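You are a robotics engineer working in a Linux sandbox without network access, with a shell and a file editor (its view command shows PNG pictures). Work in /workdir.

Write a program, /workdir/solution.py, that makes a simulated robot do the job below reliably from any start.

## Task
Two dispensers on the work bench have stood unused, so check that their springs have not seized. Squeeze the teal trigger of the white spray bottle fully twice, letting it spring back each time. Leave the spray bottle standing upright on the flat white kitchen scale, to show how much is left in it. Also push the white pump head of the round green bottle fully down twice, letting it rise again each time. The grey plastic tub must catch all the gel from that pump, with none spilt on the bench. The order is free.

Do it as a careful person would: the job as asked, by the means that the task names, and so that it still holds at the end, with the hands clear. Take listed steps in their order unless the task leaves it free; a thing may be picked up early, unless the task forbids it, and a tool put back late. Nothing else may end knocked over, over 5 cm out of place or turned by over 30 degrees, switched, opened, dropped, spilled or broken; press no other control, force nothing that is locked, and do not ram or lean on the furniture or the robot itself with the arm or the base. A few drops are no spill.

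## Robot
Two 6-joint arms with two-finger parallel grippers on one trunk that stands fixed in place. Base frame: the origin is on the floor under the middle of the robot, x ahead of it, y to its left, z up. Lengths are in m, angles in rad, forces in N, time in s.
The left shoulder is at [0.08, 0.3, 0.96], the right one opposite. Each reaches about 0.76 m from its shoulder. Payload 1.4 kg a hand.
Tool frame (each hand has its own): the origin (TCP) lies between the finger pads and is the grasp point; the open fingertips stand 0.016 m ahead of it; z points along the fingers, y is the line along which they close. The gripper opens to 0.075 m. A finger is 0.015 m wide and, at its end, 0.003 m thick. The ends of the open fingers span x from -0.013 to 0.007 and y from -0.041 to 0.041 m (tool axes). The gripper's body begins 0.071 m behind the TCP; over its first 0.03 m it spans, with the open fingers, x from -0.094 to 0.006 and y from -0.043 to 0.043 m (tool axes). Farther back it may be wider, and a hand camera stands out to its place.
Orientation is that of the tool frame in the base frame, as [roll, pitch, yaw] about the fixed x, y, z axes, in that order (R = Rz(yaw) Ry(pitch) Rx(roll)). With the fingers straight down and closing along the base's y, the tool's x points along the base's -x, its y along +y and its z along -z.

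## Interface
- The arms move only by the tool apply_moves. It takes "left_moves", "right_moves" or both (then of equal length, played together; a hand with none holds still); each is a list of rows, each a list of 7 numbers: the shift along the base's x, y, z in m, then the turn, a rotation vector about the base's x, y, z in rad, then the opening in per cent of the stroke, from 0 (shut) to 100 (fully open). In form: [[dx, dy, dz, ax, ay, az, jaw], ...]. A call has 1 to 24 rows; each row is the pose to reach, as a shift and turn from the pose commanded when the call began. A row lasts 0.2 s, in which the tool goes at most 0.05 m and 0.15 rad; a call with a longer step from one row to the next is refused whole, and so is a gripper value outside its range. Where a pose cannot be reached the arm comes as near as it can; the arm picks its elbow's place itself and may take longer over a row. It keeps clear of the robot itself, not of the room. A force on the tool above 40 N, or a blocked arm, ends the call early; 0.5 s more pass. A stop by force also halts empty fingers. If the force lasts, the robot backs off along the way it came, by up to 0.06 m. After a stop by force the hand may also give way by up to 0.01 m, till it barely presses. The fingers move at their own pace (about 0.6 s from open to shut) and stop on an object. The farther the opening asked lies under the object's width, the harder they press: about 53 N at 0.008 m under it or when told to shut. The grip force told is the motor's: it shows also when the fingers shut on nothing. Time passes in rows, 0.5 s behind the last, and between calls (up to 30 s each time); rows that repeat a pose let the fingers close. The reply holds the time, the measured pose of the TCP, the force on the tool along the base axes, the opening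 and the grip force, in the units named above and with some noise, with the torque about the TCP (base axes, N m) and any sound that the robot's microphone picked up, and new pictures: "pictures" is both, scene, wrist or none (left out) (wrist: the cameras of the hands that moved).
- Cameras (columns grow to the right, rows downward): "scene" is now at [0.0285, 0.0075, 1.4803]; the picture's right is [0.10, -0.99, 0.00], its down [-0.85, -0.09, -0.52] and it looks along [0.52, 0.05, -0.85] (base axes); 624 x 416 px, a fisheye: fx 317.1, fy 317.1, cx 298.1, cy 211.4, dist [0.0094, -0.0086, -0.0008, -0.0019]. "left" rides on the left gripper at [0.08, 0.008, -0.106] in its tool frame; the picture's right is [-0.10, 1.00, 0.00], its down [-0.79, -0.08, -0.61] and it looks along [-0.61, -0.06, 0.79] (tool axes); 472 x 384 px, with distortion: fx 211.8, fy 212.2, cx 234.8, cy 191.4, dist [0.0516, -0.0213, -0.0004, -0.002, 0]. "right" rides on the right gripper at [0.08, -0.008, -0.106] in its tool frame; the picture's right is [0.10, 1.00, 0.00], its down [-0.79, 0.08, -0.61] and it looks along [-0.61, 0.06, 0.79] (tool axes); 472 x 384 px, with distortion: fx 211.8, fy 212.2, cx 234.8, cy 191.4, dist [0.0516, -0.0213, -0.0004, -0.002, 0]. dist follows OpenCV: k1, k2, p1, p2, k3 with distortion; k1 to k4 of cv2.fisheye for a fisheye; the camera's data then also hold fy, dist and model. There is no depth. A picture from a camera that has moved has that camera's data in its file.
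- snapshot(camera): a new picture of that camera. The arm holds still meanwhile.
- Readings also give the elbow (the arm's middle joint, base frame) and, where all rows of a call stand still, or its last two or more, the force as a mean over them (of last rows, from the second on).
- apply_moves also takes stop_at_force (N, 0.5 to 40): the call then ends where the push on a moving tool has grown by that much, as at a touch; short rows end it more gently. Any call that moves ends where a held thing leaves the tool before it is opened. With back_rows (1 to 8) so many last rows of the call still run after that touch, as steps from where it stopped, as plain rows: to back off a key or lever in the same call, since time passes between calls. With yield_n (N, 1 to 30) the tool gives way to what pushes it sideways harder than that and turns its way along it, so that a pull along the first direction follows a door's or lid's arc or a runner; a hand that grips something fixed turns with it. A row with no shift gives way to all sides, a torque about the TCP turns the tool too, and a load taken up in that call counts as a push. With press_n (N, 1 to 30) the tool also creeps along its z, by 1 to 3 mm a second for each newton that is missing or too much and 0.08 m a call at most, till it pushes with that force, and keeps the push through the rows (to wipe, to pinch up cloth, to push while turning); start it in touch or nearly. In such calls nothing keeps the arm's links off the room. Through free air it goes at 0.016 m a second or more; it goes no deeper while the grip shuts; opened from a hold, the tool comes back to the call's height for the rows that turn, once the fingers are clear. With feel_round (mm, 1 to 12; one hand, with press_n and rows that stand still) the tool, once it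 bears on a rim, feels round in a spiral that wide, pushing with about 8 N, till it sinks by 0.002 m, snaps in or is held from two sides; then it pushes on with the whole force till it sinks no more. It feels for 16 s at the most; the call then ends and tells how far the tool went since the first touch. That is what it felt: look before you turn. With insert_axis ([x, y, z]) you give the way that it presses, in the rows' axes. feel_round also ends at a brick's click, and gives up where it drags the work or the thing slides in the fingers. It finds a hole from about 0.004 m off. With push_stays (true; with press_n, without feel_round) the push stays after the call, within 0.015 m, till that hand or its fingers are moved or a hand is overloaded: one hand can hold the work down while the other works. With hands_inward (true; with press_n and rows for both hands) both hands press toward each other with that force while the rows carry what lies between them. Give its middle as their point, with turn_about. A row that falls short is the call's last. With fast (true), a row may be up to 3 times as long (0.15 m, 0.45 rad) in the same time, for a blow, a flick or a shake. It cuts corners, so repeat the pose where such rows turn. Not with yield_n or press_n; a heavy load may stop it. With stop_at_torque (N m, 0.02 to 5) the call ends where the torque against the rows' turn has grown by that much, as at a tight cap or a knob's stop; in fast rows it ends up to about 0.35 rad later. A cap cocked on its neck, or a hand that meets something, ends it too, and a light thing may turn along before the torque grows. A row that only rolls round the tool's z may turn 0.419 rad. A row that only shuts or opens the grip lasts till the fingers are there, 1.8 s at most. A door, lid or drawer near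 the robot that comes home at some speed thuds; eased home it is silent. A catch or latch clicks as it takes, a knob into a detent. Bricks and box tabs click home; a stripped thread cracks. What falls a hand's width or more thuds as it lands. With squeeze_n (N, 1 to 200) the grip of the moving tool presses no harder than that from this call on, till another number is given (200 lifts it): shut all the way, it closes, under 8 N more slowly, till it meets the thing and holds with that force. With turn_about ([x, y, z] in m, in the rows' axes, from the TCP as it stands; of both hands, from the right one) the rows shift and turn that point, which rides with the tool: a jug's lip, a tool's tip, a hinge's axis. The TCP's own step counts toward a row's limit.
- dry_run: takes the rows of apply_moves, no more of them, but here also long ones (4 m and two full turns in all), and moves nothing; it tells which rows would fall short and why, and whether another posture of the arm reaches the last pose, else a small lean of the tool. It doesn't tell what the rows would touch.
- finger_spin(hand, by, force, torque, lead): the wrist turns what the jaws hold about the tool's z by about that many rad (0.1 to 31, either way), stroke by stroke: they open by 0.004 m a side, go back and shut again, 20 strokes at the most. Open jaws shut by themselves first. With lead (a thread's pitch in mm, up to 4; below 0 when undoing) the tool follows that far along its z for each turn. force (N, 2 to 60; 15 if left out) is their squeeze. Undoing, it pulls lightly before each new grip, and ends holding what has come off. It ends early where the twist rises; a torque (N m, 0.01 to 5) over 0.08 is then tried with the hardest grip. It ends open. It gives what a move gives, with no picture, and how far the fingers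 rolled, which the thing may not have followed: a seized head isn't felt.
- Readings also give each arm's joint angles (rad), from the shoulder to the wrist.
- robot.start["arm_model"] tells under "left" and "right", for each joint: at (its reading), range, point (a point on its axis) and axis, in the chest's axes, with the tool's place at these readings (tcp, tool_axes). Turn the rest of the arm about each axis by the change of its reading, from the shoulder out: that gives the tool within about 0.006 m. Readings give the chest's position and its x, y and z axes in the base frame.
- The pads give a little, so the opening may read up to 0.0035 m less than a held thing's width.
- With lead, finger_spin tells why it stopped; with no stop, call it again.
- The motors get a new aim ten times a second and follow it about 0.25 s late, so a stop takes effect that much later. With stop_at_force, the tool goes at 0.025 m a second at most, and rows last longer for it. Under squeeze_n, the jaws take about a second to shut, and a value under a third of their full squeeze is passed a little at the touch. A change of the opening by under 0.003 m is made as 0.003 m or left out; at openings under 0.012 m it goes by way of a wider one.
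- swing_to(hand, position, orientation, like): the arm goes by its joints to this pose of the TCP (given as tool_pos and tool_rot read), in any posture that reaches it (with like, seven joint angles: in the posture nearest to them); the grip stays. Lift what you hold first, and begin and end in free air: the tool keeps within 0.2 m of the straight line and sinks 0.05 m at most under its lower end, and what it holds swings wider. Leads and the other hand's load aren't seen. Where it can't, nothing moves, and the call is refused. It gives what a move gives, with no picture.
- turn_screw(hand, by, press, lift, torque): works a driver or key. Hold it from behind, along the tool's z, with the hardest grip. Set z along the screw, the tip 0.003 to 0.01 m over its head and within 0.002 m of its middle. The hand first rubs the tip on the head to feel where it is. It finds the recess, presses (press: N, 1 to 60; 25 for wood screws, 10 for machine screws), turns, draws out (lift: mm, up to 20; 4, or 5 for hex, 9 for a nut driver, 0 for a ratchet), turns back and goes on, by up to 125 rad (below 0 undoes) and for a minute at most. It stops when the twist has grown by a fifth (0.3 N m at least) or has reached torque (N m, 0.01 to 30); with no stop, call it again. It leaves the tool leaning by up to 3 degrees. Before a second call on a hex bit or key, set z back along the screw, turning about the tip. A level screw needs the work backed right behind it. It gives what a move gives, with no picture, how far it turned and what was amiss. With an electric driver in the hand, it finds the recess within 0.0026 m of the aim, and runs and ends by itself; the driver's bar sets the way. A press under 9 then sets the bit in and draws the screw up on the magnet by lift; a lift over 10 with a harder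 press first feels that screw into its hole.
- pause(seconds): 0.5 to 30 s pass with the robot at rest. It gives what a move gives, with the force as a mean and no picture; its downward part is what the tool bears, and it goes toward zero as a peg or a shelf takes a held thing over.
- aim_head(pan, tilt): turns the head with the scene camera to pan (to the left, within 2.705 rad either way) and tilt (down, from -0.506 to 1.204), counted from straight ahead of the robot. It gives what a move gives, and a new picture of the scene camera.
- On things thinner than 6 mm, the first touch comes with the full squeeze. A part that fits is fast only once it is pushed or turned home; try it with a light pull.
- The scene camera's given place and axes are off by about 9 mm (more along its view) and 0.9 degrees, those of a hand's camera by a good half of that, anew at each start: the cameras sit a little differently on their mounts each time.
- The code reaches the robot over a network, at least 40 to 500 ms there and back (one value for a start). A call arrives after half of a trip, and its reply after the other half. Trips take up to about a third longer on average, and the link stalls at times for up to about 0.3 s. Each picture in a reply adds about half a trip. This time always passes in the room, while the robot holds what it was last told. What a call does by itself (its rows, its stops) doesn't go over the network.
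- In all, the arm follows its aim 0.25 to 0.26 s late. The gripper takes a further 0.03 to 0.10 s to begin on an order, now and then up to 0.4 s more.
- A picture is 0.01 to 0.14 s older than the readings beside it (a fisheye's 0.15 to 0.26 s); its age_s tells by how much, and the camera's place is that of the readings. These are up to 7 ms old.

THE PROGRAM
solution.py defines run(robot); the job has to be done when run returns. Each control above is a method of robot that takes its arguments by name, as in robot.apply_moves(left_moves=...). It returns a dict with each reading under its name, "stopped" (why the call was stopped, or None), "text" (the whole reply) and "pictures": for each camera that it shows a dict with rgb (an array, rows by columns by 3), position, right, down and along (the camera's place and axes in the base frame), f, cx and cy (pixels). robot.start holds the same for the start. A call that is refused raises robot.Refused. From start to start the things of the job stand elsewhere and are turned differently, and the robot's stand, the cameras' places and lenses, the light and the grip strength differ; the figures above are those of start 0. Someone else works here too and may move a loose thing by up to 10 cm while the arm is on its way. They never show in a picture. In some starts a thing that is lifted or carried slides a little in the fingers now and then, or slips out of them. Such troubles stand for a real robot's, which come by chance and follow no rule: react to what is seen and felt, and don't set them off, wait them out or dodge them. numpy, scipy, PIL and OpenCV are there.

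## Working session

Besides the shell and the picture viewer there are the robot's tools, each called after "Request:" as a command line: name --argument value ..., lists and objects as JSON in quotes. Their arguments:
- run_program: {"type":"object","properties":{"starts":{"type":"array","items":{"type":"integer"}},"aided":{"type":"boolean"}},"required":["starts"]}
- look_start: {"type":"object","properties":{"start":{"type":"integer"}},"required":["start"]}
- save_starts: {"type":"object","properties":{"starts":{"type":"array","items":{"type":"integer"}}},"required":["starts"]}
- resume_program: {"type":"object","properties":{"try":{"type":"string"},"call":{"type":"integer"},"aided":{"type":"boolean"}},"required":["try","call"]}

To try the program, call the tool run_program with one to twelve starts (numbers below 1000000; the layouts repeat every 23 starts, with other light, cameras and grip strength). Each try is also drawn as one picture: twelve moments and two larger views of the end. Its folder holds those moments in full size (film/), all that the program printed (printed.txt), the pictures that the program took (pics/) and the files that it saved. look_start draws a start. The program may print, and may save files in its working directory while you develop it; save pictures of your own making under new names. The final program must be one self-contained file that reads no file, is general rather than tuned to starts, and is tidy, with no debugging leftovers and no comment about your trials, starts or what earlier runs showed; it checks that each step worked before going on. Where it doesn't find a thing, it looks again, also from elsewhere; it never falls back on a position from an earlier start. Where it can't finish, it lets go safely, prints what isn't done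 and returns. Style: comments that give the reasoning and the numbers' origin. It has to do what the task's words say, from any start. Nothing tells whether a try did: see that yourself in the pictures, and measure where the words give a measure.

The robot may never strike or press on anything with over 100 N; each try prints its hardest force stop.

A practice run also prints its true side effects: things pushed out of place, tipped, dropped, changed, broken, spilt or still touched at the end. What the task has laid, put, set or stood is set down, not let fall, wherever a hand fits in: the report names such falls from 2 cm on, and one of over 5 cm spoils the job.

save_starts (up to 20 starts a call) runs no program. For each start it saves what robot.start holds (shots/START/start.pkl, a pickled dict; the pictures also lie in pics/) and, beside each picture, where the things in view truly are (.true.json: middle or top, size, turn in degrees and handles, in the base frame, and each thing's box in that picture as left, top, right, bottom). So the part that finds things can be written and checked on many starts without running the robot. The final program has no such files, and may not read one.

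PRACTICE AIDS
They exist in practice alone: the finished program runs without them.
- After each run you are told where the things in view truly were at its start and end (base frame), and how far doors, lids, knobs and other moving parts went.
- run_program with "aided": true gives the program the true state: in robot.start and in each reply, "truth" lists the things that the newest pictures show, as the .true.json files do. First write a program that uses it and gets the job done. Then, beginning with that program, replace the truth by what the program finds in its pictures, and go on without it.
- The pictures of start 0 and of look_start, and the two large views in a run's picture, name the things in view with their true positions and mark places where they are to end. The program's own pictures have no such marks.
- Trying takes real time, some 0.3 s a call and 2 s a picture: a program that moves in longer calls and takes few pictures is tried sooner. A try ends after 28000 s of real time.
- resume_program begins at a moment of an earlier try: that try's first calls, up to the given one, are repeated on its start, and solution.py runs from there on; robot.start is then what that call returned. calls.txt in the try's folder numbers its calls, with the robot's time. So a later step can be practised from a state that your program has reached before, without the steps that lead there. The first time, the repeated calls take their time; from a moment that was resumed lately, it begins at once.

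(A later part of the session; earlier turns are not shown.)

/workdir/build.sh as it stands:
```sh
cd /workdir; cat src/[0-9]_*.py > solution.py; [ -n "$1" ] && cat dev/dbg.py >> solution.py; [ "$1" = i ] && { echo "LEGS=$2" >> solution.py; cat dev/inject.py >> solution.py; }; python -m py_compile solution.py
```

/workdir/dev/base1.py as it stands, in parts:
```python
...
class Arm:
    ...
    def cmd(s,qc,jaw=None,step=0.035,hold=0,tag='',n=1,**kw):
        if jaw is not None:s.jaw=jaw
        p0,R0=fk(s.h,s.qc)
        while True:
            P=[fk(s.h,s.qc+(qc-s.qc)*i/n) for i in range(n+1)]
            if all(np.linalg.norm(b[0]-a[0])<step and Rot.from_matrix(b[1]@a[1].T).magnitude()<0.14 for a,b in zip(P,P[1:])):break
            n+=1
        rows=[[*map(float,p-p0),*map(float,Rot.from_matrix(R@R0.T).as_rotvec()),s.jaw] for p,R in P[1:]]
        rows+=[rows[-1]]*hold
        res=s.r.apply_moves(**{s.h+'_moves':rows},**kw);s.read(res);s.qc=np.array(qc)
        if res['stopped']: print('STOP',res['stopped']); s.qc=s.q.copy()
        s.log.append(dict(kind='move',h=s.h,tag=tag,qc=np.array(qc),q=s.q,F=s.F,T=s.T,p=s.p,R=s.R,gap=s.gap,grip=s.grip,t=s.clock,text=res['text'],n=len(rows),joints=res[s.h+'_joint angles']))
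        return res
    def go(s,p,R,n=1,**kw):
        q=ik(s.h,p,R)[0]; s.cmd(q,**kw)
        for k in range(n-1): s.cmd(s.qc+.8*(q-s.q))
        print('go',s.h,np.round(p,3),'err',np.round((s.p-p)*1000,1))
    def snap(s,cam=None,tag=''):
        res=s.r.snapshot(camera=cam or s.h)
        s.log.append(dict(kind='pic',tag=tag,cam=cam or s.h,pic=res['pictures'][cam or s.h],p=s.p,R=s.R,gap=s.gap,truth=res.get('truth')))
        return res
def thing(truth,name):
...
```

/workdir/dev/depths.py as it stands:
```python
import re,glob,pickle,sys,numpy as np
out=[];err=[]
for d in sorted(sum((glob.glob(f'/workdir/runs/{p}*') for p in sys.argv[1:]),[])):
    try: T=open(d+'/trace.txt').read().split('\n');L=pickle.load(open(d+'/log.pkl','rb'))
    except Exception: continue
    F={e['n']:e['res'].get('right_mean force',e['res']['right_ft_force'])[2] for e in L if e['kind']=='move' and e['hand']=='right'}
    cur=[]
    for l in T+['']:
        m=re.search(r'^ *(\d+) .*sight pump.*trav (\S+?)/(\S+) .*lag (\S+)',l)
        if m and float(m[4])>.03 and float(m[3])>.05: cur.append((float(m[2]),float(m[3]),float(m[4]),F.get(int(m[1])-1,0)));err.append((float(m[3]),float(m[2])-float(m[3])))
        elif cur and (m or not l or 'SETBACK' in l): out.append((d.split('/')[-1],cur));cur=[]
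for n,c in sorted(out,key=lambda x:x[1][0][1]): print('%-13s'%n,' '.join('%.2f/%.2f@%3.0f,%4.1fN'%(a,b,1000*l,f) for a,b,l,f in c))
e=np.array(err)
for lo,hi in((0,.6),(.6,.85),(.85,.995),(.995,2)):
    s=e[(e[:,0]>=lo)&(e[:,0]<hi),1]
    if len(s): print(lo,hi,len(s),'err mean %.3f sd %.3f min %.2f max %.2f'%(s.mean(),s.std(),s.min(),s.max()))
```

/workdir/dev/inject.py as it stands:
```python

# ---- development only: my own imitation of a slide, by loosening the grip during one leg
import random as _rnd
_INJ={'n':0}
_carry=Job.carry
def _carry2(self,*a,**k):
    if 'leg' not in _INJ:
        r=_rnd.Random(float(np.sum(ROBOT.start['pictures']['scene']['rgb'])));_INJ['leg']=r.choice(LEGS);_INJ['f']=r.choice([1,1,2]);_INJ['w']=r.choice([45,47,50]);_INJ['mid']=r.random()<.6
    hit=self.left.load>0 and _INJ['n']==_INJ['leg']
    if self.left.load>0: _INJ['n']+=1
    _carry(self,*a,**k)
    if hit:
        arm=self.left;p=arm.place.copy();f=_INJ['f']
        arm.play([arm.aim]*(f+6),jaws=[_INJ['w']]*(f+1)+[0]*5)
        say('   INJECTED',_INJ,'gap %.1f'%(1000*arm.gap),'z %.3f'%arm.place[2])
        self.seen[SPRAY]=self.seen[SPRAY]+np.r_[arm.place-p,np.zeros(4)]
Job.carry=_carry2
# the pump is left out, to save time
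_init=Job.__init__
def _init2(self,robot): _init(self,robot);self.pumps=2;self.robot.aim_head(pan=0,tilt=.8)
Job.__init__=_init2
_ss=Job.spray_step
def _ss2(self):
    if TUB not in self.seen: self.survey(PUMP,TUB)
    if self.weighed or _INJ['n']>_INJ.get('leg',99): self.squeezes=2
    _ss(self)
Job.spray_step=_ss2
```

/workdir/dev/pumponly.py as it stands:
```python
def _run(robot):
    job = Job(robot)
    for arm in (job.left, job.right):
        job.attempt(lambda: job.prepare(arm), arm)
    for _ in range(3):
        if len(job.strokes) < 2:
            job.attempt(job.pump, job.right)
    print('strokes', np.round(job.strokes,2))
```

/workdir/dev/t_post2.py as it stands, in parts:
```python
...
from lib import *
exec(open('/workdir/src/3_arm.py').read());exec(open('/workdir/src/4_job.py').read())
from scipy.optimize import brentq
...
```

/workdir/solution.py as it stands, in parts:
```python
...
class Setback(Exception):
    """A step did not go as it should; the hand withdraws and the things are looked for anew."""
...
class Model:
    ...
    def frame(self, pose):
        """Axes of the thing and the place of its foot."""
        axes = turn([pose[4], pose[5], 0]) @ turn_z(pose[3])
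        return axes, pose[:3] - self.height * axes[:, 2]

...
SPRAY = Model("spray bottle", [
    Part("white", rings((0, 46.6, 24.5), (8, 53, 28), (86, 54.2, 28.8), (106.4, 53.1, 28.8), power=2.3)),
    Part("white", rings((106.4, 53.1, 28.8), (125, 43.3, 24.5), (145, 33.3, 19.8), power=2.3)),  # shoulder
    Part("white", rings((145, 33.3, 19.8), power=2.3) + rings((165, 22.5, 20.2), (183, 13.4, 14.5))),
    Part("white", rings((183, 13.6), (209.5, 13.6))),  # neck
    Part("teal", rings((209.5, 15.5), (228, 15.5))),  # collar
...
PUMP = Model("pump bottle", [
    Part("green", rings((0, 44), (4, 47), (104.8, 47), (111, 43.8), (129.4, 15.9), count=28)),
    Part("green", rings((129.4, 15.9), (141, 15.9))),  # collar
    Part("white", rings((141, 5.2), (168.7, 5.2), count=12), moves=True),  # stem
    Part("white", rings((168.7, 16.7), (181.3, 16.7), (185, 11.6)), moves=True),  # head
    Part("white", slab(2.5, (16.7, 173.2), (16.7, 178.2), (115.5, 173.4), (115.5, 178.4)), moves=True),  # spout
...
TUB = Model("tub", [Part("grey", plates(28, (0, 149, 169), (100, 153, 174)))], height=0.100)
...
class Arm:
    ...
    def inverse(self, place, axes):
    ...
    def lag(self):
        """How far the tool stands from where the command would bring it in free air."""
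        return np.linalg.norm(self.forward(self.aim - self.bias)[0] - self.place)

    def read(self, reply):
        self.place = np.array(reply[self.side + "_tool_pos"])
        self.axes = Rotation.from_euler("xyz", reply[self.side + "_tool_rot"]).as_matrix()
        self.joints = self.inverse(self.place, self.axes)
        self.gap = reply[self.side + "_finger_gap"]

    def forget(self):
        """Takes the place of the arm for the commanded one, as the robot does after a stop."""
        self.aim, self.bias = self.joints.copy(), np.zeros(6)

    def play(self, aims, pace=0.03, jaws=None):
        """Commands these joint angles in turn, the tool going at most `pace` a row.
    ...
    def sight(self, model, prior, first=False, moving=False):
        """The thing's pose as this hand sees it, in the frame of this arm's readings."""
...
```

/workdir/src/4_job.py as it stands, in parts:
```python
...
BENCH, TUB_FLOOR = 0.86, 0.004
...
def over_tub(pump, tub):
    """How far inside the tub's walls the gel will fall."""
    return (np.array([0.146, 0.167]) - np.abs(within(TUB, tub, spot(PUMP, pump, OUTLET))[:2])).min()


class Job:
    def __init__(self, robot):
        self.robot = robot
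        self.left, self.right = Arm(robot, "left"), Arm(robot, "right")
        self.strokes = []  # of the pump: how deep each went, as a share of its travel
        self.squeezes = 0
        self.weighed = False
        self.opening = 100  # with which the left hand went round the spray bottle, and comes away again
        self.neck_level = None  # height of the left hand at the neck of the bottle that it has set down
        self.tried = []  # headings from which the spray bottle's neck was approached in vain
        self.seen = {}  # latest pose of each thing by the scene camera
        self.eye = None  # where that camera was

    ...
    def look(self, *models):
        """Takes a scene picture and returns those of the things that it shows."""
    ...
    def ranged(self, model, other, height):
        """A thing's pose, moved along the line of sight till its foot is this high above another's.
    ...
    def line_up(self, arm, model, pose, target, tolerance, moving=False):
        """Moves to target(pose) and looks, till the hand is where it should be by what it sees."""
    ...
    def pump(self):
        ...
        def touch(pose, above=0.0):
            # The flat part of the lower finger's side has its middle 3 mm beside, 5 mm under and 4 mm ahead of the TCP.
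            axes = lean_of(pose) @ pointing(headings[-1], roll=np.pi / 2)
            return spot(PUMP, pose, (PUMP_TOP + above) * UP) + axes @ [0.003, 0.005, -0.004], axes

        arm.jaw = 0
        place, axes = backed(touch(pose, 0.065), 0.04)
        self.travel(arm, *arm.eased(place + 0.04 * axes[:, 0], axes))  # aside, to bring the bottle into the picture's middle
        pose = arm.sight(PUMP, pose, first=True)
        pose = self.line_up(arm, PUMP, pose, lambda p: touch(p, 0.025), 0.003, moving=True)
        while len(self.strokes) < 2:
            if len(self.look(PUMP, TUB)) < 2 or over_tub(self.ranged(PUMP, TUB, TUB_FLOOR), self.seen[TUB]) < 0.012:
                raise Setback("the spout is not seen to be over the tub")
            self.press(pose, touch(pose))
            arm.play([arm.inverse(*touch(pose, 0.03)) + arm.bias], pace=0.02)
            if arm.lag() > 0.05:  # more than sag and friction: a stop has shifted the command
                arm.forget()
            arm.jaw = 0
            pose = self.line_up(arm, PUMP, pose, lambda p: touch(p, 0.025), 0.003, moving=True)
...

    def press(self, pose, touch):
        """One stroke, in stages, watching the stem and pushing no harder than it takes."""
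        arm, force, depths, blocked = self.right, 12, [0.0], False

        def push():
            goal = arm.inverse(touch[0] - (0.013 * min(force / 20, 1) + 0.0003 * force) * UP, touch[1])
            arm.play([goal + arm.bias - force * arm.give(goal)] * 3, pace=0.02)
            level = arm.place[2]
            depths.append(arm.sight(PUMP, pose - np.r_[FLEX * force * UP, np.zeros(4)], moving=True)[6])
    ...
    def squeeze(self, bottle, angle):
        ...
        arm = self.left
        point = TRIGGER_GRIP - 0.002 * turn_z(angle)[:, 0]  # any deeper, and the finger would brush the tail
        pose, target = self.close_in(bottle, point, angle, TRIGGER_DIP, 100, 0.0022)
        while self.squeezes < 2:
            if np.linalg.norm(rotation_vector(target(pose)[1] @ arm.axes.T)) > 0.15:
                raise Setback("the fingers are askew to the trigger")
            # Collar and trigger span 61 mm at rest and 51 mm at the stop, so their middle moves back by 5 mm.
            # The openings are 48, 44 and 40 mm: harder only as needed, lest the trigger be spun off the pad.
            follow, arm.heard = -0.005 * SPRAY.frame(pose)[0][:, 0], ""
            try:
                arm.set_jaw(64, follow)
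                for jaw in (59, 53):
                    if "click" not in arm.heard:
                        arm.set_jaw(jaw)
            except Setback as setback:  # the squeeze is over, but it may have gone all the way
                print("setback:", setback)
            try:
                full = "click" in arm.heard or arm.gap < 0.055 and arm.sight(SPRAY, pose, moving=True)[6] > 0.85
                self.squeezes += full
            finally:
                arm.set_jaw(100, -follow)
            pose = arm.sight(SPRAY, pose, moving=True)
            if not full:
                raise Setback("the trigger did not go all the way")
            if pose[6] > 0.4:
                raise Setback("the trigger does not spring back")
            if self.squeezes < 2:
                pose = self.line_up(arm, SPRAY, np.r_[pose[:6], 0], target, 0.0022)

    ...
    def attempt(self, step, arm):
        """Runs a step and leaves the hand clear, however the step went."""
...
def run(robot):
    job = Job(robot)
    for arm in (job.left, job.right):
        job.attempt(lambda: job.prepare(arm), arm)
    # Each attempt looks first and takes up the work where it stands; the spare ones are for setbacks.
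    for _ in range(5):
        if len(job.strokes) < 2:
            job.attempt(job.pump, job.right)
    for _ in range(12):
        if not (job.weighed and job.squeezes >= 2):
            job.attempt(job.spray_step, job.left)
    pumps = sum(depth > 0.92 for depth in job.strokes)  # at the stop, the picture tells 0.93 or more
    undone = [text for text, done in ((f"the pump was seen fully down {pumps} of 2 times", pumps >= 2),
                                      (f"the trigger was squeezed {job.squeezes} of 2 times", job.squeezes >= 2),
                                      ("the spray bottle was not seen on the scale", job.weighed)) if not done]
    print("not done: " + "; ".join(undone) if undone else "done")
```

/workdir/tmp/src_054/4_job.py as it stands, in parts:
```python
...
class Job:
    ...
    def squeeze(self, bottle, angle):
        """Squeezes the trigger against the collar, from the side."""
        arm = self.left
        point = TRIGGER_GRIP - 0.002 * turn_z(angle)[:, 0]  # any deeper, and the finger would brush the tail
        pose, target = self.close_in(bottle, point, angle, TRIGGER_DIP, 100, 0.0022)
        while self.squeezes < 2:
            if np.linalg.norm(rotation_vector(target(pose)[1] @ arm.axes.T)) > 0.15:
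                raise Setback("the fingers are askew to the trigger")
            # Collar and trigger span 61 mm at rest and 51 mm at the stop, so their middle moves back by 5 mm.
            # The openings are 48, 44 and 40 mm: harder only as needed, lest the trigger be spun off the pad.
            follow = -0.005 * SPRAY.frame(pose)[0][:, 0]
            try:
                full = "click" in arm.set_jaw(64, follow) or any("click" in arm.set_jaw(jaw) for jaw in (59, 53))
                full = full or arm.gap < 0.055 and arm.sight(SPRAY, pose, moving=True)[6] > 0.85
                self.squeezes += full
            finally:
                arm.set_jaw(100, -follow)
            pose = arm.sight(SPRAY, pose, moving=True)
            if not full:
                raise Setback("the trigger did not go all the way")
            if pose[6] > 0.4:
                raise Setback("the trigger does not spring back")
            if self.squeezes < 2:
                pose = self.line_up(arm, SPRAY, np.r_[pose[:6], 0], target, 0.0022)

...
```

```bash
cd /workdir && python - <<'E'
p='src/4_job.py';s=open(p).read()
old=s[s.index('        pose = self.line_up(arm, PUMP, pose, lambda p: touch(p, 0.025), 0.003, moving=True)\n        while len'):s.index('    def press(self')]
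new='''        while True:
            pose = self.line_up(arm, PUMP, pose, lambda p: touch(p, 0.025), 0.003, moving=True)
            if pose[6] > 0.2:  # a sticky head may need a moment
                self.robot.pause(seconds=3)
                if arm.sight(PUMP, pose, moving=True)[6] > 0.2:
                    raise Setback("the pump head does not rise again")
            self.rises = len(self.strokes)
            if self.rises >= 2:
                return
            if len(self.look(PUMP, TUB)) < 2 or over_tub(self.ranged(PUMP, TUB, TUB_FLOOR), self.seen[TUB]) < 0.012:
                raise Setback("the spout is not seen to be over the tub")
            self.press(pose, touch(pose))
            arm.play([arm.inverse(*touch(pose, 0.03)) + arm.bias], pace=0.02)
            if arm.lag() > 0.05:  # more than sag and friction: a stop has shifted the command
                arm.forget()
            arm.jaw = 0

'''
s=s.replace(old,new)
s=s.replace('''        self.squeezes = 0
        self.weighed = False
''','''        self.rises = 0  # strokes after which the head was seen up again
        self.squeezes = 0
        self.sprung_back = True  # the trigger, after its latest squeeze
        self.weighed = False
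''')
s=s.replace('''            follow, arm.heard = -0.005 * SPRAY.frame(pose)[0][:, 0], ""
''','''            follow = -0.005 * SPRAY.frame(pose)[0][:, 0]
            arm.heard, self.sprung_back = "", False
''')
s=s.replace('''            pose = arm.sight(SPRAY, pose, moving=True)
            if not full:
                raise Setback("the trigger did not go all the way")
            if pose[6] > 0.4:
''','''            pose = arm.sight(SPRAY, pose, moving=True)
            self.sprung_back = pose[6] < 0.4
            if not full:
                raise Setback("the trigger did not go all the way")
            if not self.sprung_back:
''')
s=s.replace('''        if len(job.strokes) < 2:
            job.attempt(job.pump, job.right)''','''        if job.rises < 2:
            job.attempt(job.pump, job.right)''')
old=s[s.index('    undone = ['):]
new='''    checks = ((pumps >= 2, f"the pump was seen fully down {pumps} of 2 times"),
              (job.rises == len(job.strokes), "the pump head was not seen to rise again"),
              (job.squeezes >= 2, f"the trigger was squeezed {job.squeezes} of 2 times"),
              (job.sprung_back, "the trigger was not seen to spring back"),
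              (job.weighed, "the spray bottle was not seen on the scale"))
    undone = [text for done, text in checks if not done]
    print("not done: " + "; ".join(undone) if undone else "done")
'''
s=s.replace(old,new)
open(p,'w').write(s)
p='dev/pumponly.py';s=open(p).read()
s=s.replace("len(job.strokes) < 2","job.rises < 2")
open(p,'w').write(s)
E
diff -r tmp/src_058/4_job.py src/4_job.py; cat src/[0-9]_*.py dev/dbg.py dev/pumponly.py > solution.py; python -m py_compile solution.py
```

```text
86a87
>         self.rises = 0  # strokes after which the head was seen up again
87a89
>         self.sprung_back = True  # the trigger, after its latest squeeze
214c216,217
<         self.travel(arm, *arm.eased(*backed(touch(pose, 0.065), 0.04)))
---
>         place, axes = backed(touch(pose, 0.065), 0.04)
>         self.travel(arm, *arm.eased(place + 0.04 * axes[:, 0], axes))  # aside, to bring the bottle into the picture's middle
216,217c219,227
<         pose = self.line_up(arm, PUMP, pose, lambda p: touch(p, 0.025), 0.003, moving=True)
<         while len(self.strokes) < 2:
---
>         while True:
>             pose = self.line_up(arm, PUMP, pose, lambda p: touch(p, 0.025), 0.003, moving=True)
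>             if pose[6] > 0.2:  # a sticky head may need a moment
>                 self.robot.pause(seconds=3)
>                 if arm.sight(PUMP, pose, moving=True)[6] > 0.2:
>                     raise Setback("the pump head does not rise again")
>             self.rises = len(self.strokes)
>             if self.rises >= 2:
>                 return
222c232
<             if arm.lag() > 0.016:  # more than sag and friction: a stop has shifted the command
---
>             if arm.lag() > 0.05:  # more than sag and friction: a stop has shifted the command
225,229d234
<             pose = self.line_up(arm, PUMP, pose, lambda p: touch(p, 0.025), 0.003, moving=True)
<             if pose[6] > 0.2:
<                 self.robot.pause(seconds=3)
<                 if arm.sight(PUMP, pose, moving=True)[6] > 0.2:
<                     raise Setback("the pump head does not rise again")
248c253
<             for lag in (0.114, 0.132):  # at about 0.14 m the arm counts as blocked
---
>             for lag in (0.120, 0.138):  # at about 0.146 m the arm counts as blocked
254c259
<             while min(depths[-2:]) < 0.94 and arm.lag() < 0.137 and arm.jaw < 48:
---
>             while min(depths[-2:]) < 0.94 and arm.lag() < 0.143 and arm.jaw < 48:
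432c437,438
<             follow, arm.heard = -0.005 * SPRAY.frame(pose)[0][:, 0], ""
---
>             follow = -0.005 * SPRAY.frame(pose)[0][:, 0]
>             arm.heard, self.sprung_back = "", False
445a452
>             self.sprung_back = pose[6] < 0.4
448c455
<             if pose[6] > 0.4:
---
>             if not self.sprung_back:
490c497
<         if len(job.strokes) < 2:
---
>         if job.rises < 2:
496,498c503,508
<     undone = [text for text, done in ((f"the pump was seen fully down {pumps} of 2 times", pumps >= 2),
<                                       (f"the trigger was squeezed {job.squeezes} of 2 times", job.squeezes >= 2),
<                                       ("the spray bottle was not seen on the scale", job.weighed)) if not done]
---
>     checks = ((pumps >= 2, f"the pump was seen fully down {pumps} of 2 times"),
>               (job.rises == len(job.strokes), "the pump head was not seen to rise again"),
>               (job.squeezes >= 2, f"the trigger was squeezed {job.squeezes} of 2 times"),
>               (job.sprung_back, "the trigger was not seen to spring back"),
>               (job.weighed, "the spray bottle was not seen on the scale"))
>     undone = [text for done, text in checks if not done]
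```

Request:
run_program --starts '[486,231,492,471,480,484,1]' --aided true

```text
start 486: the program ran to its end; ended at 74 s after 45 calls; force stops 0; side effects: none; picture: runs/059_start486/film.png
truly, at the start (base frame, m): spray bottle trigger middle [0.506, 0.109, 1.085], turned to -0.0 degrees (shut 0.0, open 20.0); spray bottle middle [0.47, 0.119, 0.995], turned 163.0 degrees; kitchen scale pan top [0.548, 0.26, 0.878], turned -90.0 degrees; stain gel pump middle [0.592, -0.15, 1.038], slid to -0.0 (shut 0.0, open 0.013); kitchen scale tare button middle [0.444, 0.205, 0.879], slid to -0.0 (shut 0.0, open 0.002); kitchen scale middle [0.53, 0.26, 0.869], turned -90.0 degrees; drip tub middle [0.57, -0.2, 0.91], turned 90.0 degrees; sponge middle [0.7, 0.32, 0.876]; stain gel pump bottle middle [0.57, -0.15, 0.934], turned 90.0 degrees; soap end middle [0.73, 0.13, 0.867], turned 60.0 degrees; face cloth middle [0.53, 0.679, 0.863], its own corners [[0.621, 0.572, 0.863], [0.638, 0.768, 0.863], [0.442, 0.783, 0.863], [0.422, 0.59, 0.864]], 100% lying open; enamel bowl middle [0.82, 0.23, 0.888], turned 90.0 degrees; docket pad middle [0.72, -0.42, 0.864], turned -90.0 degrees; soap end middle [0.76, 0.06, 0.863], turned 110.0 degrees; dosing cup middle [0.82, 0.4, 0.898], turned -90.0 degrees
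truly, at the end (base frame, m): spray bottle trigger middle [0.506, 0.109, 1.085], turned to -0.0 degrees (shut 0.0, open 20.0); spray bottle middle [0.47, 0.119, 0.995], turned 163.0 degrees; kitchen scale pan top [0.548, 0.26, 0.878], turned -90.0 degrees; stain gel pump middle [0.592, -0.15, 1.038], slid to -0.0 (shut 0.0, open 0.013); kitchen scale tare button middle [0.444, 0.205, 0.879], slid to -0.0 (shut 0.0, open 0.002); kitchen scale middle [0.53, 0.26, 0.869], turned -90.0 degrees; stain gel pump bottle middle [0.57, -0.15, 0.934], turned 90.0 degrees; drip tub middle [0.57, -0.2, 0.91], turned 90.0 degrees; sponge middle [0.7, 0.32, 0.876]
truly, parts that move: spray bottle trigger turns from 0 (shut) to 20 (open) degrees: -0 at the start, -0 to -0 on the way, -0 at the end; stain gel pump slides from 0 (shut) to 13 (open) mm: -0 at the start, -0 to 13 on the way, -0 at the end; kitchen scale tare button slides from 0 (shut) to 2 (open) mm: -0 at the start, -0 to -0 on the way, -0 at the end; bobble remover switch turns from 0 (shut) to 50 (open) degrees: -0 at the start, -0 to -0 on the way, -0 at the end
strokes [0.99 0.98]

start 231: the program ran to its end; ended at 77 s after 62 calls; force stops 0; side effects: none; picture: runs/059_start231/film.png
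truly, at the start (base frame, m): spray bottle middle [0.511, 0.033, 0.995], turned 171.0 degrees; kitchen scale pan top [0.598, 0.26, 0.878], turned -90.0 degrees; stain gel pump middle [0.642, -0.15, 1.038], slid to -0.0 (shut 0.0, open 0.013); kitchen scale middle [0.58, 0.26, 0.869], turned -90.0 degrees; drip tub middle [0.62, -0.2, 0.91], turned 90.0 degrees; stain gel pump bottle middle [0.62, -0.15, 0.934], turned 90.0 degrees; sponge middle [0.75, 0.32, 0.876]; soap end middle [0.78, 0.13, 0.867], turned 60.0 degrees; face cloth middle [0.58, 0.679, 0.863], its own corners [[0.671, 0.572, 0.863], [0.688, 0.768, 0.863], [0.492, 0.783, 0.863], [0.472, 0.59, 0.864]], 100% lying open
truly, at the end (base frame, m): spray bottle trigger middle [0.548, 0.027, 1.085], turned to -0.0 degrees (shut 0.0, open 20.0); spray bottle middle [0.511, 0.033, 0.995], turned 171.0 degrees; kitchen scale pan top [0.598, 0.26, 0.878], turned -90.0 degrees; stain gel pump middle [0.641, -0.15, 1.038], slid to -0.0 (shut 0.0, open 0.013); kitchen scale middle [0.58, 0.26, 0.869], turned -90.0 degrees; drip tub middle [0.62, -0.2, 0.91], turned 90.0 degrees; stain gel pump bottle middle [0.619, -0.15, 0.934], turned 90.0 degrees
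truly, parts that move: stain gel pump slides from 0 (shut) to 13 (open) mm: -0 at the start, -0 to 12.9 on the way, -0 at the end; spray bottle trigger turns from 0 (shut) to 20 (open) degrees: -0 at the start, -0 to -0 on the way, -0 at the end; bobble remover switch turns from 0 (shut) to 50 (open) degrees: -0 at the start, -0 to -0 on the way, -0 at the end
strokes [0.96 0.96]

start 492: the program ran to its end; ended at 74 s after 52 calls; force stops 0; side effects: none; picture: runs/059_start492/film.png
truly, at the start (base frame, m): spray bottle trigger middle [0.649, 0.017, 1.085], turned to -0.0 degrees (shut 0.0, open 20.0); spray bottle middle [0.622, 0.042, 0.995], turned 137.0 degrees; kitchen scale pan top [0.598, 0.21, 0.878], turned -90.0 degrees; stain gel pump middle [0.642, -0.2, 1.038], slid to -0.0 (shut 0.0, open 0.013); kitchen scale tare button middle [0.494, 0.155, 0.879], slid to -0.0 (shut 0.0, open 0.002); kitchen scale middle [0.58, 0.21, 0.869], turned -90.0 degrees; drip tub middle [0.62, -0.25, 0.91], turned 90.0 degrees; stain gel pump bottle middle [0.62, -0.2, 0.934], turned 90.0 degrees; sponge middle [0.75, 0.27, 0.876]; face cloth middle [0.58, 0.629, 0.863], its own corners [[0.671, 0.522, 0.863], [0.688, 0.718, 0.863], [0.492, 0.733, 0.863], [0.472, 0.54, 0.864]], 100% lying open
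truly, at the end (base frame, m): spray bottle trigger middle [0.649, 0.017, 1.085], turned to -0.0 degrees (shut 0.0, open 20.0); spray bottle middle [0.622, 0.042, 0.995], turned 137.0 degrees; kitchen scale pan top [0.598, 0.21, 0.878], turned -90.0 degrees; stain gel pump middle [0.642, -0.2, 1.038], slid to -0.0 (shut 0.0, open 0.013); kitchen scale tare button middle [0.494, 0.155, 0.879], slid to -0.0 (shut 0.0, open 0.002); stain gel pump bottle middle [0.62, -0.2, 0.934], turned 90.0 degrees; drip tub middle [0.62, -0.25, 0.91], turned 90.0 degrees; kitchen scale middle [0.58, 0.21, 0.869], turned -90.0 degrees
truly, parts that move: spray bottle trigger turns from 0 (shut) to 20 (open) degrees: -0 at the start, -0 to -0 on the way, -0 at the end; stain gel pump slides from 0 (shut) to 13 (open) mm: -0 at the start, -0 to 13 on the way, -0 at the end; kitchen scale tare button slides from 0 (shut) to 2 (open) mm: -0 at the start, -0 to -0 on the way, -0 at the end; bobble remover switch turns from 0 (shut) to 50 (open) degrees: -0 at the start, -0 to -0 on the way, -0 at the end
setback: the right arm was stopped: stopped in row 1 (right hand): the arm was blocked (hand on something outside); the commanded pose is now the measured one
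setback: the right arm was stopped: stopped in row 3 (right hand): the arm was blocked (hand on something outside); the commanded pose is now the measured one
strokes [0.96 0.99]

start 471: the program ran to its end; ended at 96 s after 56 calls; force stops 0; side effects: none; picture: runs/059_start471/film.png
truly, at the start (base frame, m): spray bottle trigger middle [0.485, 0.066, 1.085], turned to -0.0 degrees (shut 0.0, open 20.0); spray bottle middle [0.483, 0.103, 0.995], turned 92.0 degrees; kitchen scale pan top [0.598, 0.26, 0.878], turned -90.0 degrees; stain gel pump middle [0.642, -0.15, 1.038], slid to -0.0 (shut 0.0, open 0.013); kitchen scale middle [0.58, 0.26, 0.869], turned -90.0 degrees; drip tub middle [0.62, -0.2, 0.91], turned 90.0 degrees; stain gel pump bottle middle [0.62, -0.15, 0.934], turned 90.0 degrees; sponge middle [0.75, 0.32, 0.876]; face cloth middle [0.58, 0.679, 0.863], its own corners [[0.671, 0.572, 0.863], [0.688, 0.768, 0.863], [0.492, 0.783, 0.863], [0.472, 0.59, 0.864]], 100% lying open
truly, at the end (base frame, m): spray bottle trigger middle [0.485, 0.066, 1.085], turned to -0.0 degrees (shut 0.0, open 20.0); spray bottle middle [0.483, 0.103, 0.995], turned 92.0 degrees; kitchen scale pan top [0.598, 0.26, 0.878], turned -90.0 degrees; stain gel pump middle [0.642, -0.15, 1.038], slid to -0.0 (shut 0.0, open 0.013); kitchen scale tare button middle [0.494, 0.205, 0.879], slid to -0.0 (shut 0.0, open 0.002); kitchen scale middle [0.58, 0.26, 0.869], turned -90.0 degrees; stain gel pump bottle middle [0.62, -0.15, 0.934], turned 90.0 degrees; drip tub middle [0.62, -0.2, 0.91], turned 90.0 degrees
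truly, parts that move: spray bottle trigger turns from 0 (shut) to 20 (open) degrees: -0 at the start, -0 to -0 on the way, -0 at the end; stain gel pump slides from 0 (shut) to 13 (open) mm: -0 at the start, -0 to 12.9 on the way, -0 at the end; kitchen scale tare button slides from 0 (shut) to 2 (open) mm: -0 at the start, -0 to -0 on the way, -0 at the end; bobble remover switch turns from 0 (shut) to 50 (open) degrees: -0 at the start, -0 to -0 on the way, -0 at the end
setback: the right arm was stopped: stopped in row 2 (right hand): the arm was blocked (hand on something outside); the commanded pose is now the measured one
strokes [0.96 0.93]

start 480: the program ran to its end; ended at 68 s after 45 calls; force stops 0; side effects: none; picture: runs/059_start480/film.png
truly, at the start (base frame, m): spray bottle trigger middle [0.476, 0.036, 1.085], turned to -0.0 degrees (shut 0.0, open 20.0); spray bottle middle [0.469, 0.072, 0.995], turned 102.0 degrees; kitchen scale pan top [0.548, 0.26, 0.878], turned -90.0 degrees; stain gel pump middle [0.592, -0.15, 1.038], slid to -0.0 (shut 0.0, open 0.013); kitchen scale middle [0.53, 0.26, 0.869], turned -90.0 degrees; drip tub middle [0.57, -0.2, 0.91], turned 90.0 degrees; sponge middle [0.7, 0.32, 0.876]; stain gel pump bottle middle [0.57, -0.15, 0.934], turned 90.0 degrees; face cloth middle [0.53, 0.679, 0.863], its own corners [[0.621, 0.572, 0.863], [0.638, 0.768, 0.863], [0.442, 0.783, 0.863], [0.422, 0.59, 0.864]], 100% lying open; enamel bowl middle [0.82, 0.23, 0.888], turned 90.0 degrees; docket pad middle [0.72, -0.42, 0.864], turned -90.0 degrees; soap end middle [0.76, 0.06, 0.863], turned 110.0 degrees; dosing cup middle [0.82, 0.4, 0.898], turned -90.0 degrees
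truly, at the end (base frame, m): spray bottle trigger middle [0.476, 0.036, 1.085], turned to -0.0 degrees (shut 0.0, open 20.0); spray bottle middle [0.469, 0.072, 0.995], turned 102.0 degrees; kitchen scale pan top [0.548, 0.26, 0.878], turned -90.0 degrees; stain gel pump middle [0.592, -0.15, 1.038], slid to -0.0 (shut 0.0, open 0.013); kitchen scale tare button middle [0.444, 0.205, 0.879], slid to -0.0 (shut 0.0, open 0.002); kitchen scale middle [0.53, 0.26, 0.869], turned -90.0 degrees; stain gel pump bottle middle [0.57, -0.15, 0.934], turned 90.0 degrees; drip tub middle [0.57, -0.2, 0.91], turned 90.0 degrees; sponge middle [0.7, 0.32, 0.876]
truly, parts that move: spray bottle trigger turns from 0 (shut) to 20 (open) degrees: -0 at the start, -0 to -0 on the way, -0 at the end; stain gel pump slides from 0 (shut) to 13 (open) mm: -0 at the start, -0 to 13 on the way, -0 at the end; kitchen scale tare button slides from 0 (shut) to 2 (open) mm: -0 at the start, -0 to -0 on the way, -0 at the end; bobble remover switch turns from 0 (shut) to 50 (open) degrees: -0 at the start, -0 to -0 on the way, -0 at the end
strokes [0.99 0.98]

start 484: the program ran to its end; ended at 78 s after 61 calls; force stops 0; side effects: none; picture: runs/059_start484/film.png
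truly, at the start (base frame, m): spray bottle middle [0.511, 0.033, 0.995], turned 171.0 degrees; kitchen scale pan top [0.598, 0.26, 0.878], turned -90.0 degrees; stain gel pump middle [0.642, -0.15, 1.038], slid to -0.0 (shut 0.0, open 0.013); kitchen scale middle [0.58, 0.26, 0.869], turned -90.0 degrees; drip tub middle [0.62, -0.2, 0.91], turned 90.0 degrees; stain gel pump bottle middle [0.62, -0.15, 0.934], turned 90.0 degrees; sponge middle [0.75, 0.32, 0.876]; face cloth middle [0.58, 0.679, 0.863], its own corners [[0.671, 0.572, 0.863], [0.688, 0.768, 0.863], [0.492, 0.783, 0.863], [0.472, 0.59, 0.864]], 100% lying open; soap end middle [0.78, 0.13, 0.867], turned 60.0 degrees
truly, at the end (base frame, m): spray bottle trigger middle [0.548, 0.027, 1.085], turned to -0.0 degrees (shut 0.0, open 20.0); spray bottle middle [0.511, 0.033, 0.995], turned 171.0 degrees; kitchen scale pan top [0.598, 0.26, 0.878], turned -90.0 degrees; stain gel pump middle [0.641, -0.151, 1.038], slid to -0.0 (shut 0.0, open 0.013); kitchen scale middle [0.58, 0.26, 0.869], turned -90.0 degrees; drip tub middle [0.62, -0.2, 0.91], turned 90.0 degrees; stain gel pump bottle middle [0.619, -0.15, 0.934], turned 89.0 degrees
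truly, parts that move: stain gel pump slides from 0 (shut) to 13 (open) mm: -0 at the start, -0 to 12.9 on the way, -0 at the end; spray bottle trigger turns from 0 (shut) to 20 (open) degrees: -0 at the start, -0 to -0 on the way, -0 at the end; bobble remover switch turns from 0 (shut) to 50 (open) degrees: -0 at the start, -0 to -0 on the way, -0 at the end
setback: the right arm was stopped: stopped in row 3 (right hand): the arm was blocked (hand on something outside); the commanded pose is now the measured one
setback: the right arm was stopped: stopped in row 1 (right hand): the arm was blocked (hand on something outside); the commanded pose is now the measured one
strokes [0.96 1.  ]

start 1: the program ran to its end; ended at 73 s after 53 calls; force stops 0; side effects: none; picture: runs/059_start1/film.png
truly, at the start (base frame, m): spray bottle middle [0.511, 0.033, 0.995], turned 171.0 degrees; kitchen scale pan top [0.598, 0.26, 0.878], turned -90.0 degrees; stain gel pump middle [0.642, -0.15, 1.038], slid to -0.0 (shut 0.0, open 0.013); kitchen scale middle [0.58, 0.26, 0.869], turned -90.0 degrees; drip tub middle [0.62, -0.2, 0.91], turned 90.0 degrees; stain gel pump bottle middle [0.62, -0.15, 0.934], turned 90.0 degrees; sponge middle [0.75, 0.32, 0.876]; soap end middle [0.78, 0.13, 0.867], turned 60.0 degrees; face cloth middle [0.58, 0.679, 0.863], its own corners [[0.671, 0.572, 0.863], [0.688, 0.768, 0.863], [0.492, 0.783, 0.863], [0.472, 0.59, 0.864]], 100% lying open
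truly, at the end (base frame, m): spray bottle trigger middle [0.548, 0.027, 1.085], turned to -0.0 degrees (shut 0.0, open 20.0); spray bottle middle [0.511, 0.033, 0.995], turned 171.0 degrees; kitchen scale pan top [0.598, 0.26, 0.878], turned -90.0 degrees; stain gel pump middle [0.641, -0.151, 1.038], slid to -0.0 (shut 0.0, open 0.013); kitchen scale tare button middle [0.494, 0.205, 0.879], slid to -0.0 (shut 0.0, open 0.002); kitchen scale middle [0.58, 0.26, 0.869], turned -90.0 degrees; drip tub middle [0.62, -0.2, 0.91], turned 90.0 degrees; stain gel pump bottle middle [0.619, -0.151, 0.934], turned 89.0 degrees
truly, parts that move: stain gel pump slides from 0 (shut) to 13 (open) mm: -0 at the start, -0 to 13 on the way, -0 at the end; spray bottle trigger turns from 0 (shut) to 20 (open) degrees: -0 at the start, -0 to -0 on the way, -0 at the end; kitchen scale tare button slides from 0 (shut) to 2 (open) mm: -0 at the start, -0 to -0 on the way, -0 at the end; bobble remover switch turns from 0 (shut) to 50 (open) degrees: -0 at the start, -0 to -0 on the way, -0 at the end
strokes [0.99 0.99]
```

```bash
cd /workdir && python dev/depths.py 059; grep -h "LAGQ\|forget\|SETBACK" runs/059_*/trace.txt | cut -c1-170; for d in runs/059_*; do echo $d; grep -m2 "sight pump" $d/trace.txt | cut -c1-230; done
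```

```text
059_start231  0.31/0.29@ 52,10.0N 0.80/0.82@110,22.5N 0.87/0.88@120,25.4N 0.92/0.94@124,25.6N 0.96/0.98@128,26.6N 0.96/0.98@131,27.4N
059_start484  0.31/0.32@ 54,10.2N 0.81/0.83@111,23.1N 0.93/0.95@122,25.9N 1.00/0.99@126,26.7N
059_start231  0.36/0.35@ 53, 9.5N 0.81/0.82@111,23.3N 0.90/0.92@121,25.9N 0.94/0.96@124,26.1N 0.95/0.97@128,27.0N 0.96/0.99@131,27.9N
059_start471  0.35/0.36@ 69,11.1N 0.76/0.76@120,20.5N 0.89/0.92@134,23.7N 0.93/0.96@138,24.5N 0.93/0.98@142,25.0N 0.93/0.98@146,25.5N
059_start1    0.37/0.37@ 54,10.4N 0.92/0.92@110,24.0N 0.98/0.98@122,26.8N 0.99/1.00@126,27.2N
059_start484  0.37/0.37@ 55,11.5N 0.88/0.88@110,24.0N 0.96/0.97@124,27.1N
059_start492  0.36/0.37@ 59,10.8N 0.88/0.89@117,23.5N 0.99/1.00@131,26.0N
059_start1    0.40/0.40@ 52,10.2N 0.88/0.89@110,23.1N 0.95/0.97@120,25.5N 0.99/0.99@124,26.1N
059_start492  0.39/0.41@ 59,11.9N 0.86/0.90@114,24.0N 0.96/1.00@128,27.1N
059_start471  0.40/0.42@ 69,12.5N 0.81/0.82@119,22.2N 0.93/0.95@134,25.1N 0.96/0.99@136,25.6N
059_start486  0.47/0.48@ 55,11.1N 0.98/1.00@115,25.3N 0.97/1.00@119,26.2N
059_start486  0.51/0.53@ 55,12.6N 0.99/1.00@107,24.9N 0.97/1.00@112,25.6N
059_start480  0.66/0.68@ 60,11.2N 0.98/1.00@ 94,19.0N 0.98/1.00@ 99,19.9N
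059_start480  0.73/0.75@ 58,12.8N 0.98/1.00@ 85,18.4N 0.99/1.00@ 90,19.7N
0 0.6 12 err mean -0.006 sd 0.012 min -0.02 max 0.02
0.6 0.85 7 err mean -0.014 sd 0.007 min -0.02 max 0.00
0.85 0.995 25 err mean -0.019 sd 0.015 min -0.05 max 0.01
0.995 2 11 err mean -0.020 sd 0.010 min -0.04 max -0.01
  0   0.0   forget left
  0   0.0   forget right
 25  40.8    LAGQ after retreat 0.017 [-0.004  0.001  0.015]
 43  60.2    LAGQ after retreat 0.012 [-0.002 -0.003  0.017]
  0   0.0   forget left
  0   0.0   forget right
 36  47.0    LAGQ after retreat 0.008 [-0.002  0.002  0.013]
 55  66.2    LAGQ after retreat 0.010 [-0.002  0.001  0.014]
  0   0.0   forget left
  0   0.0   forget right
 26  49.2   forget right
 27  50.7    LAGQ after retreat 0.019 [-0.001 -0.     0.019]
 49  82.3    LAGQ after retreat 0.007 [-0.003  0.     0.035]
 56  95.9   forget right
  0   0.0   forget left
  0   0.0   forget right
 25  41.7    LAGQ after retreat 0.017 [-0.001  0.001  0.015]
 39  57.3    LAGQ after retreat 0.011 [-0.002  0.001  0.016]
  0   0.0   forget left
  0   0.0   forget right
 27  41.2   forget right
 28  42.4    LAGQ after retreat 0.025 [-0.002  0.001  0.024]
 47  61.0   forget right
 48  62.0    LAGQ after retreat 0.022 [-0.004  0.001  0.022]
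 61  78.1   forget right
  0   0.0   forget left
  0   0.0   forget right
 23  43.0    LAGQ after retreat 0.017 [-0.003  0.001  0.014]
 36  59.8    LAGQ after retreat 0.008 [0.    0.001 0.011]
  0   0.0   forget left
  0   0.0   forget right
 24  40.4   forget right
 25  41.8    LAGQ after retreat 0.023 [-0.003 -0.     0.022]
 41  59.3   forget right
 42  60.5    LAGQ after retreat 0.024 [-0.001  0.001  0.024]
 52  74.4   forget right
runs/059_start1
 13  25.7   sight pump  [0.96 0.95 0.96 0.96 0.96 0.96 0.33 0.96] true [ 0.62  -0.15   1.004] yaw 0 tilt 0 | off [ -17    4   26  -32  -21 -139] trav 0.00/-0.00 tcp [-23.4 -23.6 234.5] gap 0.0  lag 0.003
 15  27.9   sight pump  [0.91 0.9 ] true [ 0.62  -0.15   1.004] yaw 0 tilt 0 | off [ -18    6   24  -31  -16 -142] trav 0.03/-0.00 tcp [ -2.7  -5.4 217.2] gap 0.0  lag 0.003
runs/059_start231
 14  24.3   sight pump  [0.93 0.93 0.94 0.94 0.94 0.94 0.34 0.91] true [ 0.62  -0.15   1.004] yaw 0 tilt 0 | off [ -15    2   25  -39  -19 -146] trav 0.00/-0.00 tcp [ -6.8 -38.9 238.2] gap 0.0  lag 0.002
 16  26.5   sight pump  [0.87 0.87] true [ 0.62  -0.15   1.004] yaw 0 tilt 0 | off [ -19    5   25  -44  -10 -147] trav 0.02/-0.00 tcp [ -0.2  -6.1 214.9] gap 0.0  lag 0.003
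runs/059_start471
 12  28.0   sight pump  [0.89 0.9  0.89 0.89 0.91 0.23 0.89 0.89] true [ 0.62  -0.15   1.004] yaw 0 tilt 0 | off [-1 -4 -6 -6 21 85] trav 0.00/-0.00 tcp [-36.6 -38.  262.5] gap 0.0  lag 0.003
 14  31.3   sight pump  [0.92 0.91] true [ 0.62  -0.15   1.004] yaw 0 tilt 0 | off [  4  -4  -4 -11  16  85] trav -0.01/-0.00 tcp [ -9.3  -2.7 213.9] gap 0.0  lag 0.003
runs/059_start480
 13  26.4   sight pump  [0.94 0.94 0.94 0.94 0.95 0.94 0.94 0.92] true [ 0.57  -0.15   1.004] yaw 0 tilt 0 | off [  9   0 -14  -9   6  61] trav 0.00/-0.00 tcp [-70.2 -40.8 271.4] gap 0.0  lag 0.003
 15  29.3   sight pump  [0.91 0.93] true [ 0.57  -0.15   1.004] yaw 0 tilt 0 | off [ 15   0 -11 -14   0  59] trav -0.01/-0.00 tcp [ -9.9  -4.3 210.9] gap 0.0  lag 0.004
runs/059_start484
 14  25.9   sight pump  [0.96 0.96 0.96 0.96 0.95 0.96 0.17 0.94] true [ 0.62  -0.15   1.004] yaw 0 tilt 0 | off [ -17    2   29  -42  -27 -139] trav 0.00/-0.00 tcp [-46.3 -41.9 236.8] gap 0.0  lag 0.003
 17  29.4   sight pump  [0.83 0.83] true [ 0.62  -0.15   1.004] yaw 0 tilt 0 | off [ -17    4   25  -43  -18 -140] trav 0.02/-0.00 tcp [ -2.4  -5.7 220. ] gap 0.0  lag 0.001
runs/059_start486
 12  26.3   sight pump  [0.92 0.43 0.35 0.92 0.92 0.23 0.23 0.92] true [ 0.57  -0.15   1.004] yaw 0 tilt 0 | off [ -1   5   3 -38   6  24] trav 0.00/-0.00 tcp [-11.4 -48.  257.2] gap 0.0  lag 0.004
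 15  30.4   sight pump  [0.87 0.88] true [ 0.57  -0.15   1.004] yaw 0 tilt 0 | off [ -1   5   3 -33   5  24] trav 0.00/-0.00 tcp [ -3.   -5.3 216.7] gap 0.0  lag 0.005
runs/059_start492
 13  26.3   sight pump  [0.93 0.31 0.93 0.93 0.93 0.93 0.93 0.93] true [ 0.62  -0.2    1.004] yaw 0 tilt 0 | off [-10  -9   2  17  -8 -17] trav 0.00/-0.00 tcp [-40.5 -21.4 256.1] gap 0.0  lag 0.003
 16  29.8   sight pump  [0.9 0.9] true [ 0.62  -0.2    1.004] yaw 0 tilt 0 | off [-11 -10   2   5  -4 -21] trav 0.01/-0.00 tcp [ -2.   -2.7 214.5] gap 0.0  lag 0.002
```

```bash
cd /workdir && sh build.sh d && echo ok
```

```text
ok
```

Request:
run_program --starts '[489,486,250]' --aided true

```text
start 489: the program ran to its end; ended at 225 s after 128 calls; force stops 0; side effects: none; picture: runs/060_start489/film.png
truly, at the start (base frame, m): spray bottle trigger middle [0.55, 0.01, 1.085], turned to -0.0 degrees (shut 0.0, open 20.0); spray bottle middle [0.563, 0.045, 0.995], turned 69.0 degrees; kitchen scale pan top [0.548, 0.26, 0.878], turned -90.0 degrees; stain gel pump middle [0.592, -0.15, 1.038], slid to -0.0 (shut 0.0, open 0.013); kitchen scale tare button middle [0.444, 0.205, 0.879], slid to -0.0 (shut 0.0, open 0.002); kitchen scale middle [0.53, 0.26, 0.869], turned -90.0 degrees; drip tub middle [0.57, -0.2, 0.91], turned 90.0 degrees; sponge middle [0.7, 0.32, 0.876]; stain gel pump bottle middle [0.57, -0.15, 0.934], turned 90.0 degrees; soap end middle [0.73, 0.13, 0.867], turned 60.0 degrees; face cloth middle [0.53, 0.679, 0.863], its own corners [[0.621, 0.572, 0.863], [0.638, 0.768, 0.863], [0.442, 0.783, 0.863], [0.422, 0.59, 0.864]], 100% lying open; enamel bowl middle [0.82, 0.23, 0.888], turned 90.0 degrees; docket pad middle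 [0.72, -0.42, 0.864], turned -90.0 degrees; dosing cup middle [0.82, 0.4, 0.898], turned -90.0 degrees; soap end middle [0.76, 0.06, 0.863], turned 110.0 degrees
truly, at the end (base frame, m): spray bottle trigger middle [0.513, 0.234, 1.103], turned to -0.0 degrees (shut 0.0, open 20.0); spray bottle middle [0.542, 0.256, 1.013], turned 37.0 degrees; stain gel pump middle [0.592, -0.15, 1.038], slid to -0.0 (shut 0.0, open 0.013); kitchen scale middle [0.53, 0.26, 0.869], turned -90.0 degrees; stain gel pump bottle middle [0.57, -0.15, 0.934], turned 90.0 degrees; drip tub middle [0.57, -0.2, 0.91], turned 90.0 degrees; sponge middle [0.7, 0.32, 0.876]
truly, parts that move: spray bottle trigger turns from 0 (shut) to 20 (open) degrees: -0 at the start, -0 to 20 on the way, -0 at the end; stain gel pump slides from 0 (shut) to 13 (open) mm: -0 at the start, -0 to 13 on the way, -0 at the end; kitchen scale tare button slides from 0 (shut) to 2 (open) mm: -0 at the start, -0 to -0 on the way, -0 at the end; bobble remover switch turns from 0 (shut) to 50 (open) degrees: -0 at the start, -0 to -0 on the way, -0 at the end
done

start 486: the program ran to its end; ended at 183 s after 113 calls; force stops 0; side effects: none; picture: runs/060_start486/film.png
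truly, at the start (base frame, m): spray bottle trigger middle [0.506, 0.109, 1.085], turned to -0.0 degrees (shut 0.0, open 20.0); spray bottle middle [0.47, 0.119, 0.995], turned 163.0 degrees; kitchen scale pan top [0.548, 0.26, 0.878], turned -90.0 degrees; stain gel pump middle [0.592, -0.15, 1.038], slid to -0.0 (shut 0.0, open 0.013); kitchen scale tare button middle [0.444, 0.205, 0.879], slid to -0.0 (shut 0.0, open 0.002); kitchen scale middle [0.53, 0.26, 0.869], turned -90.0 degrees; drip tub middle [0.57, -0.2, 0.91], turned 90.0 degrees; sponge middle [0.7, 0.32, 0.876]; stain gel pump bottle middle [0.57, -0.15, 0.934], turned 90.0 degrees; soap end middle [0.73, 0.13, 0.867], turned 60.0 degrees; face cloth middle [0.53, 0.679, 0.863], its own corners [[0.621, 0.572, 0.863], [0.638, 0.768, 0.863], [0.442, 0.783, 0.863], [0.422, 0.59, 0.864]], 100% lying open; enamel bowl middle [0.82, 0.23, 0.888], turned 90.0 degrees; docket pad middle [0.72, -0.42, 0.864], turned -90.0 degrees; soap end middle [0.76, 0.06, 0.863], turned 110.0 degrees; dosing cup middle [0.82, 0.4, 0.898], turned -90.0 degrees
truly, at the end (base frame, m): spray bottle trigger middle [0.572, 0.229, 1.103], turned to -0.0 degrees (shut 0.0, open 20.0); spray bottle middle [0.551, 0.259, 1.013], turned 124.0 degrees; kitchen scale pan top [0.548, 0.26, 0.878], turned -90.0 degrees; stain gel pump middle [0.592, -0.15, 1.038], slid to -0.0 (shut 0.0, open 0.013); kitchen scale middle [0.53, 0.26, 0.869], turned -90.0 degrees; stain gel pump bottle middle [0.57, -0.15, 0.934], turned 90.0 degrees; drip tub middle [0.57, -0.2, 0.91], turned 90.0 degrees; sponge middle [0.7, 0.32, 0.876]
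truly, parts that move: spray bottle trigger turns from 0 (shut) to 20 (open) degrees: -0 at the start, -0 to 20 on the way, -0 at the end; stain gel pump slides from 0 (shut) to 13 (open) mm: -0 at the start, -0 to 13 on the way, -0 at the end; kitchen scale tare button slides from 0 (shut) to 2 (open) mm: -0 at the start, -0 to -0 on the way, -0 at the end; bobble remover switch turns from 0 (shut) to 50 (open) degrees: -0 at the start, -0 to -0 on the way, -0 at the end
done

start 250: the program ran to its end; ended at 157 s after 118 calls; force stops 0; side effects: none; picture: runs/060_start250/film.png
truly, at the start (base frame, m): spray bottle trigger middle [0.476, 0.036, 1.085], turned to -0.0 degrees (shut 0.0, open 20.0); spray bottle middle [0.469, 0.072, 0.995], turned 102.0 degrees; kitchen scale pan top [0.548, 0.26, 0.878], turned -90.0 degrees; stain gel pump middle [0.592, -0.15, 1.038], slid to -0.0 (shut 0.0, open 0.013); kitchen scale middle [0.53, 0.26, 0.869], turned -90.0 degrees; drip tub middle [0.57, -0.2, 0.91], turned 90.0 degrees; sponge middle [0.7, 0.32, 0.876]; stain gel pump bottle middle [0.57, -0.15, 0.934], turned 90.0 degrees; enamel bowl middle [0.82, 0.23, 0.888], turned 90.0 degrees; docket pad middle [0.72, -0.42, 0.864], turned -90.0 degrees; dosing cup middle [0.82, 0.4, 0.898], turned -90.0 degrees; soap end middle [0.76, 0.06, 0.863], turned 110.0 degrees
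truly, at the end (base frame, m): spray bottle trigger middle [0.565, 0.224, 1.103], turned to -0.0 degrees (shut 0.0, open 20.0); spray bottle middle [0.548, 0.256, 1.013], turned 119.0 degrees; kitchen scale pan top [0.548, 0.26, 0.878], turned -90.0 degrees; stain gel pump middle [0.592, -0.15, 1.038], slid to -0.0 (shut 0.0, open 0.013); kitchen scale middle [0.53, 0.26, 0.869], turned -90.0 degrees; stain gel pump bottle middle [0.57, -0.15, 0.934], turned 90.0 degrees; drip tub middle [0.57, -0.2, 0.91], turned 90.0 degrees; sponge middle [0.7, 0.32, 0.876]
truly, parts that move: spray bottle trigger turns from 0 (shut) to 20 (open) degrees: -0 at the start, -0 to 20 on the way, -0 at the end; stain gel pump slides from 0 (shut) to 13 (open) mm: -0 at the start, -0 to 13 on the way, -0 at the end; kitchen scale tare button slides from 0 (shut) to 2 (open) mm: -0 at the start, -0 to -0 on the way, -0 at the end; bobble remover switch turns from 0 (shut) to 50 (open) degrees: -0 at the start, -0 to -0 on the way, -0 at the end
done
```

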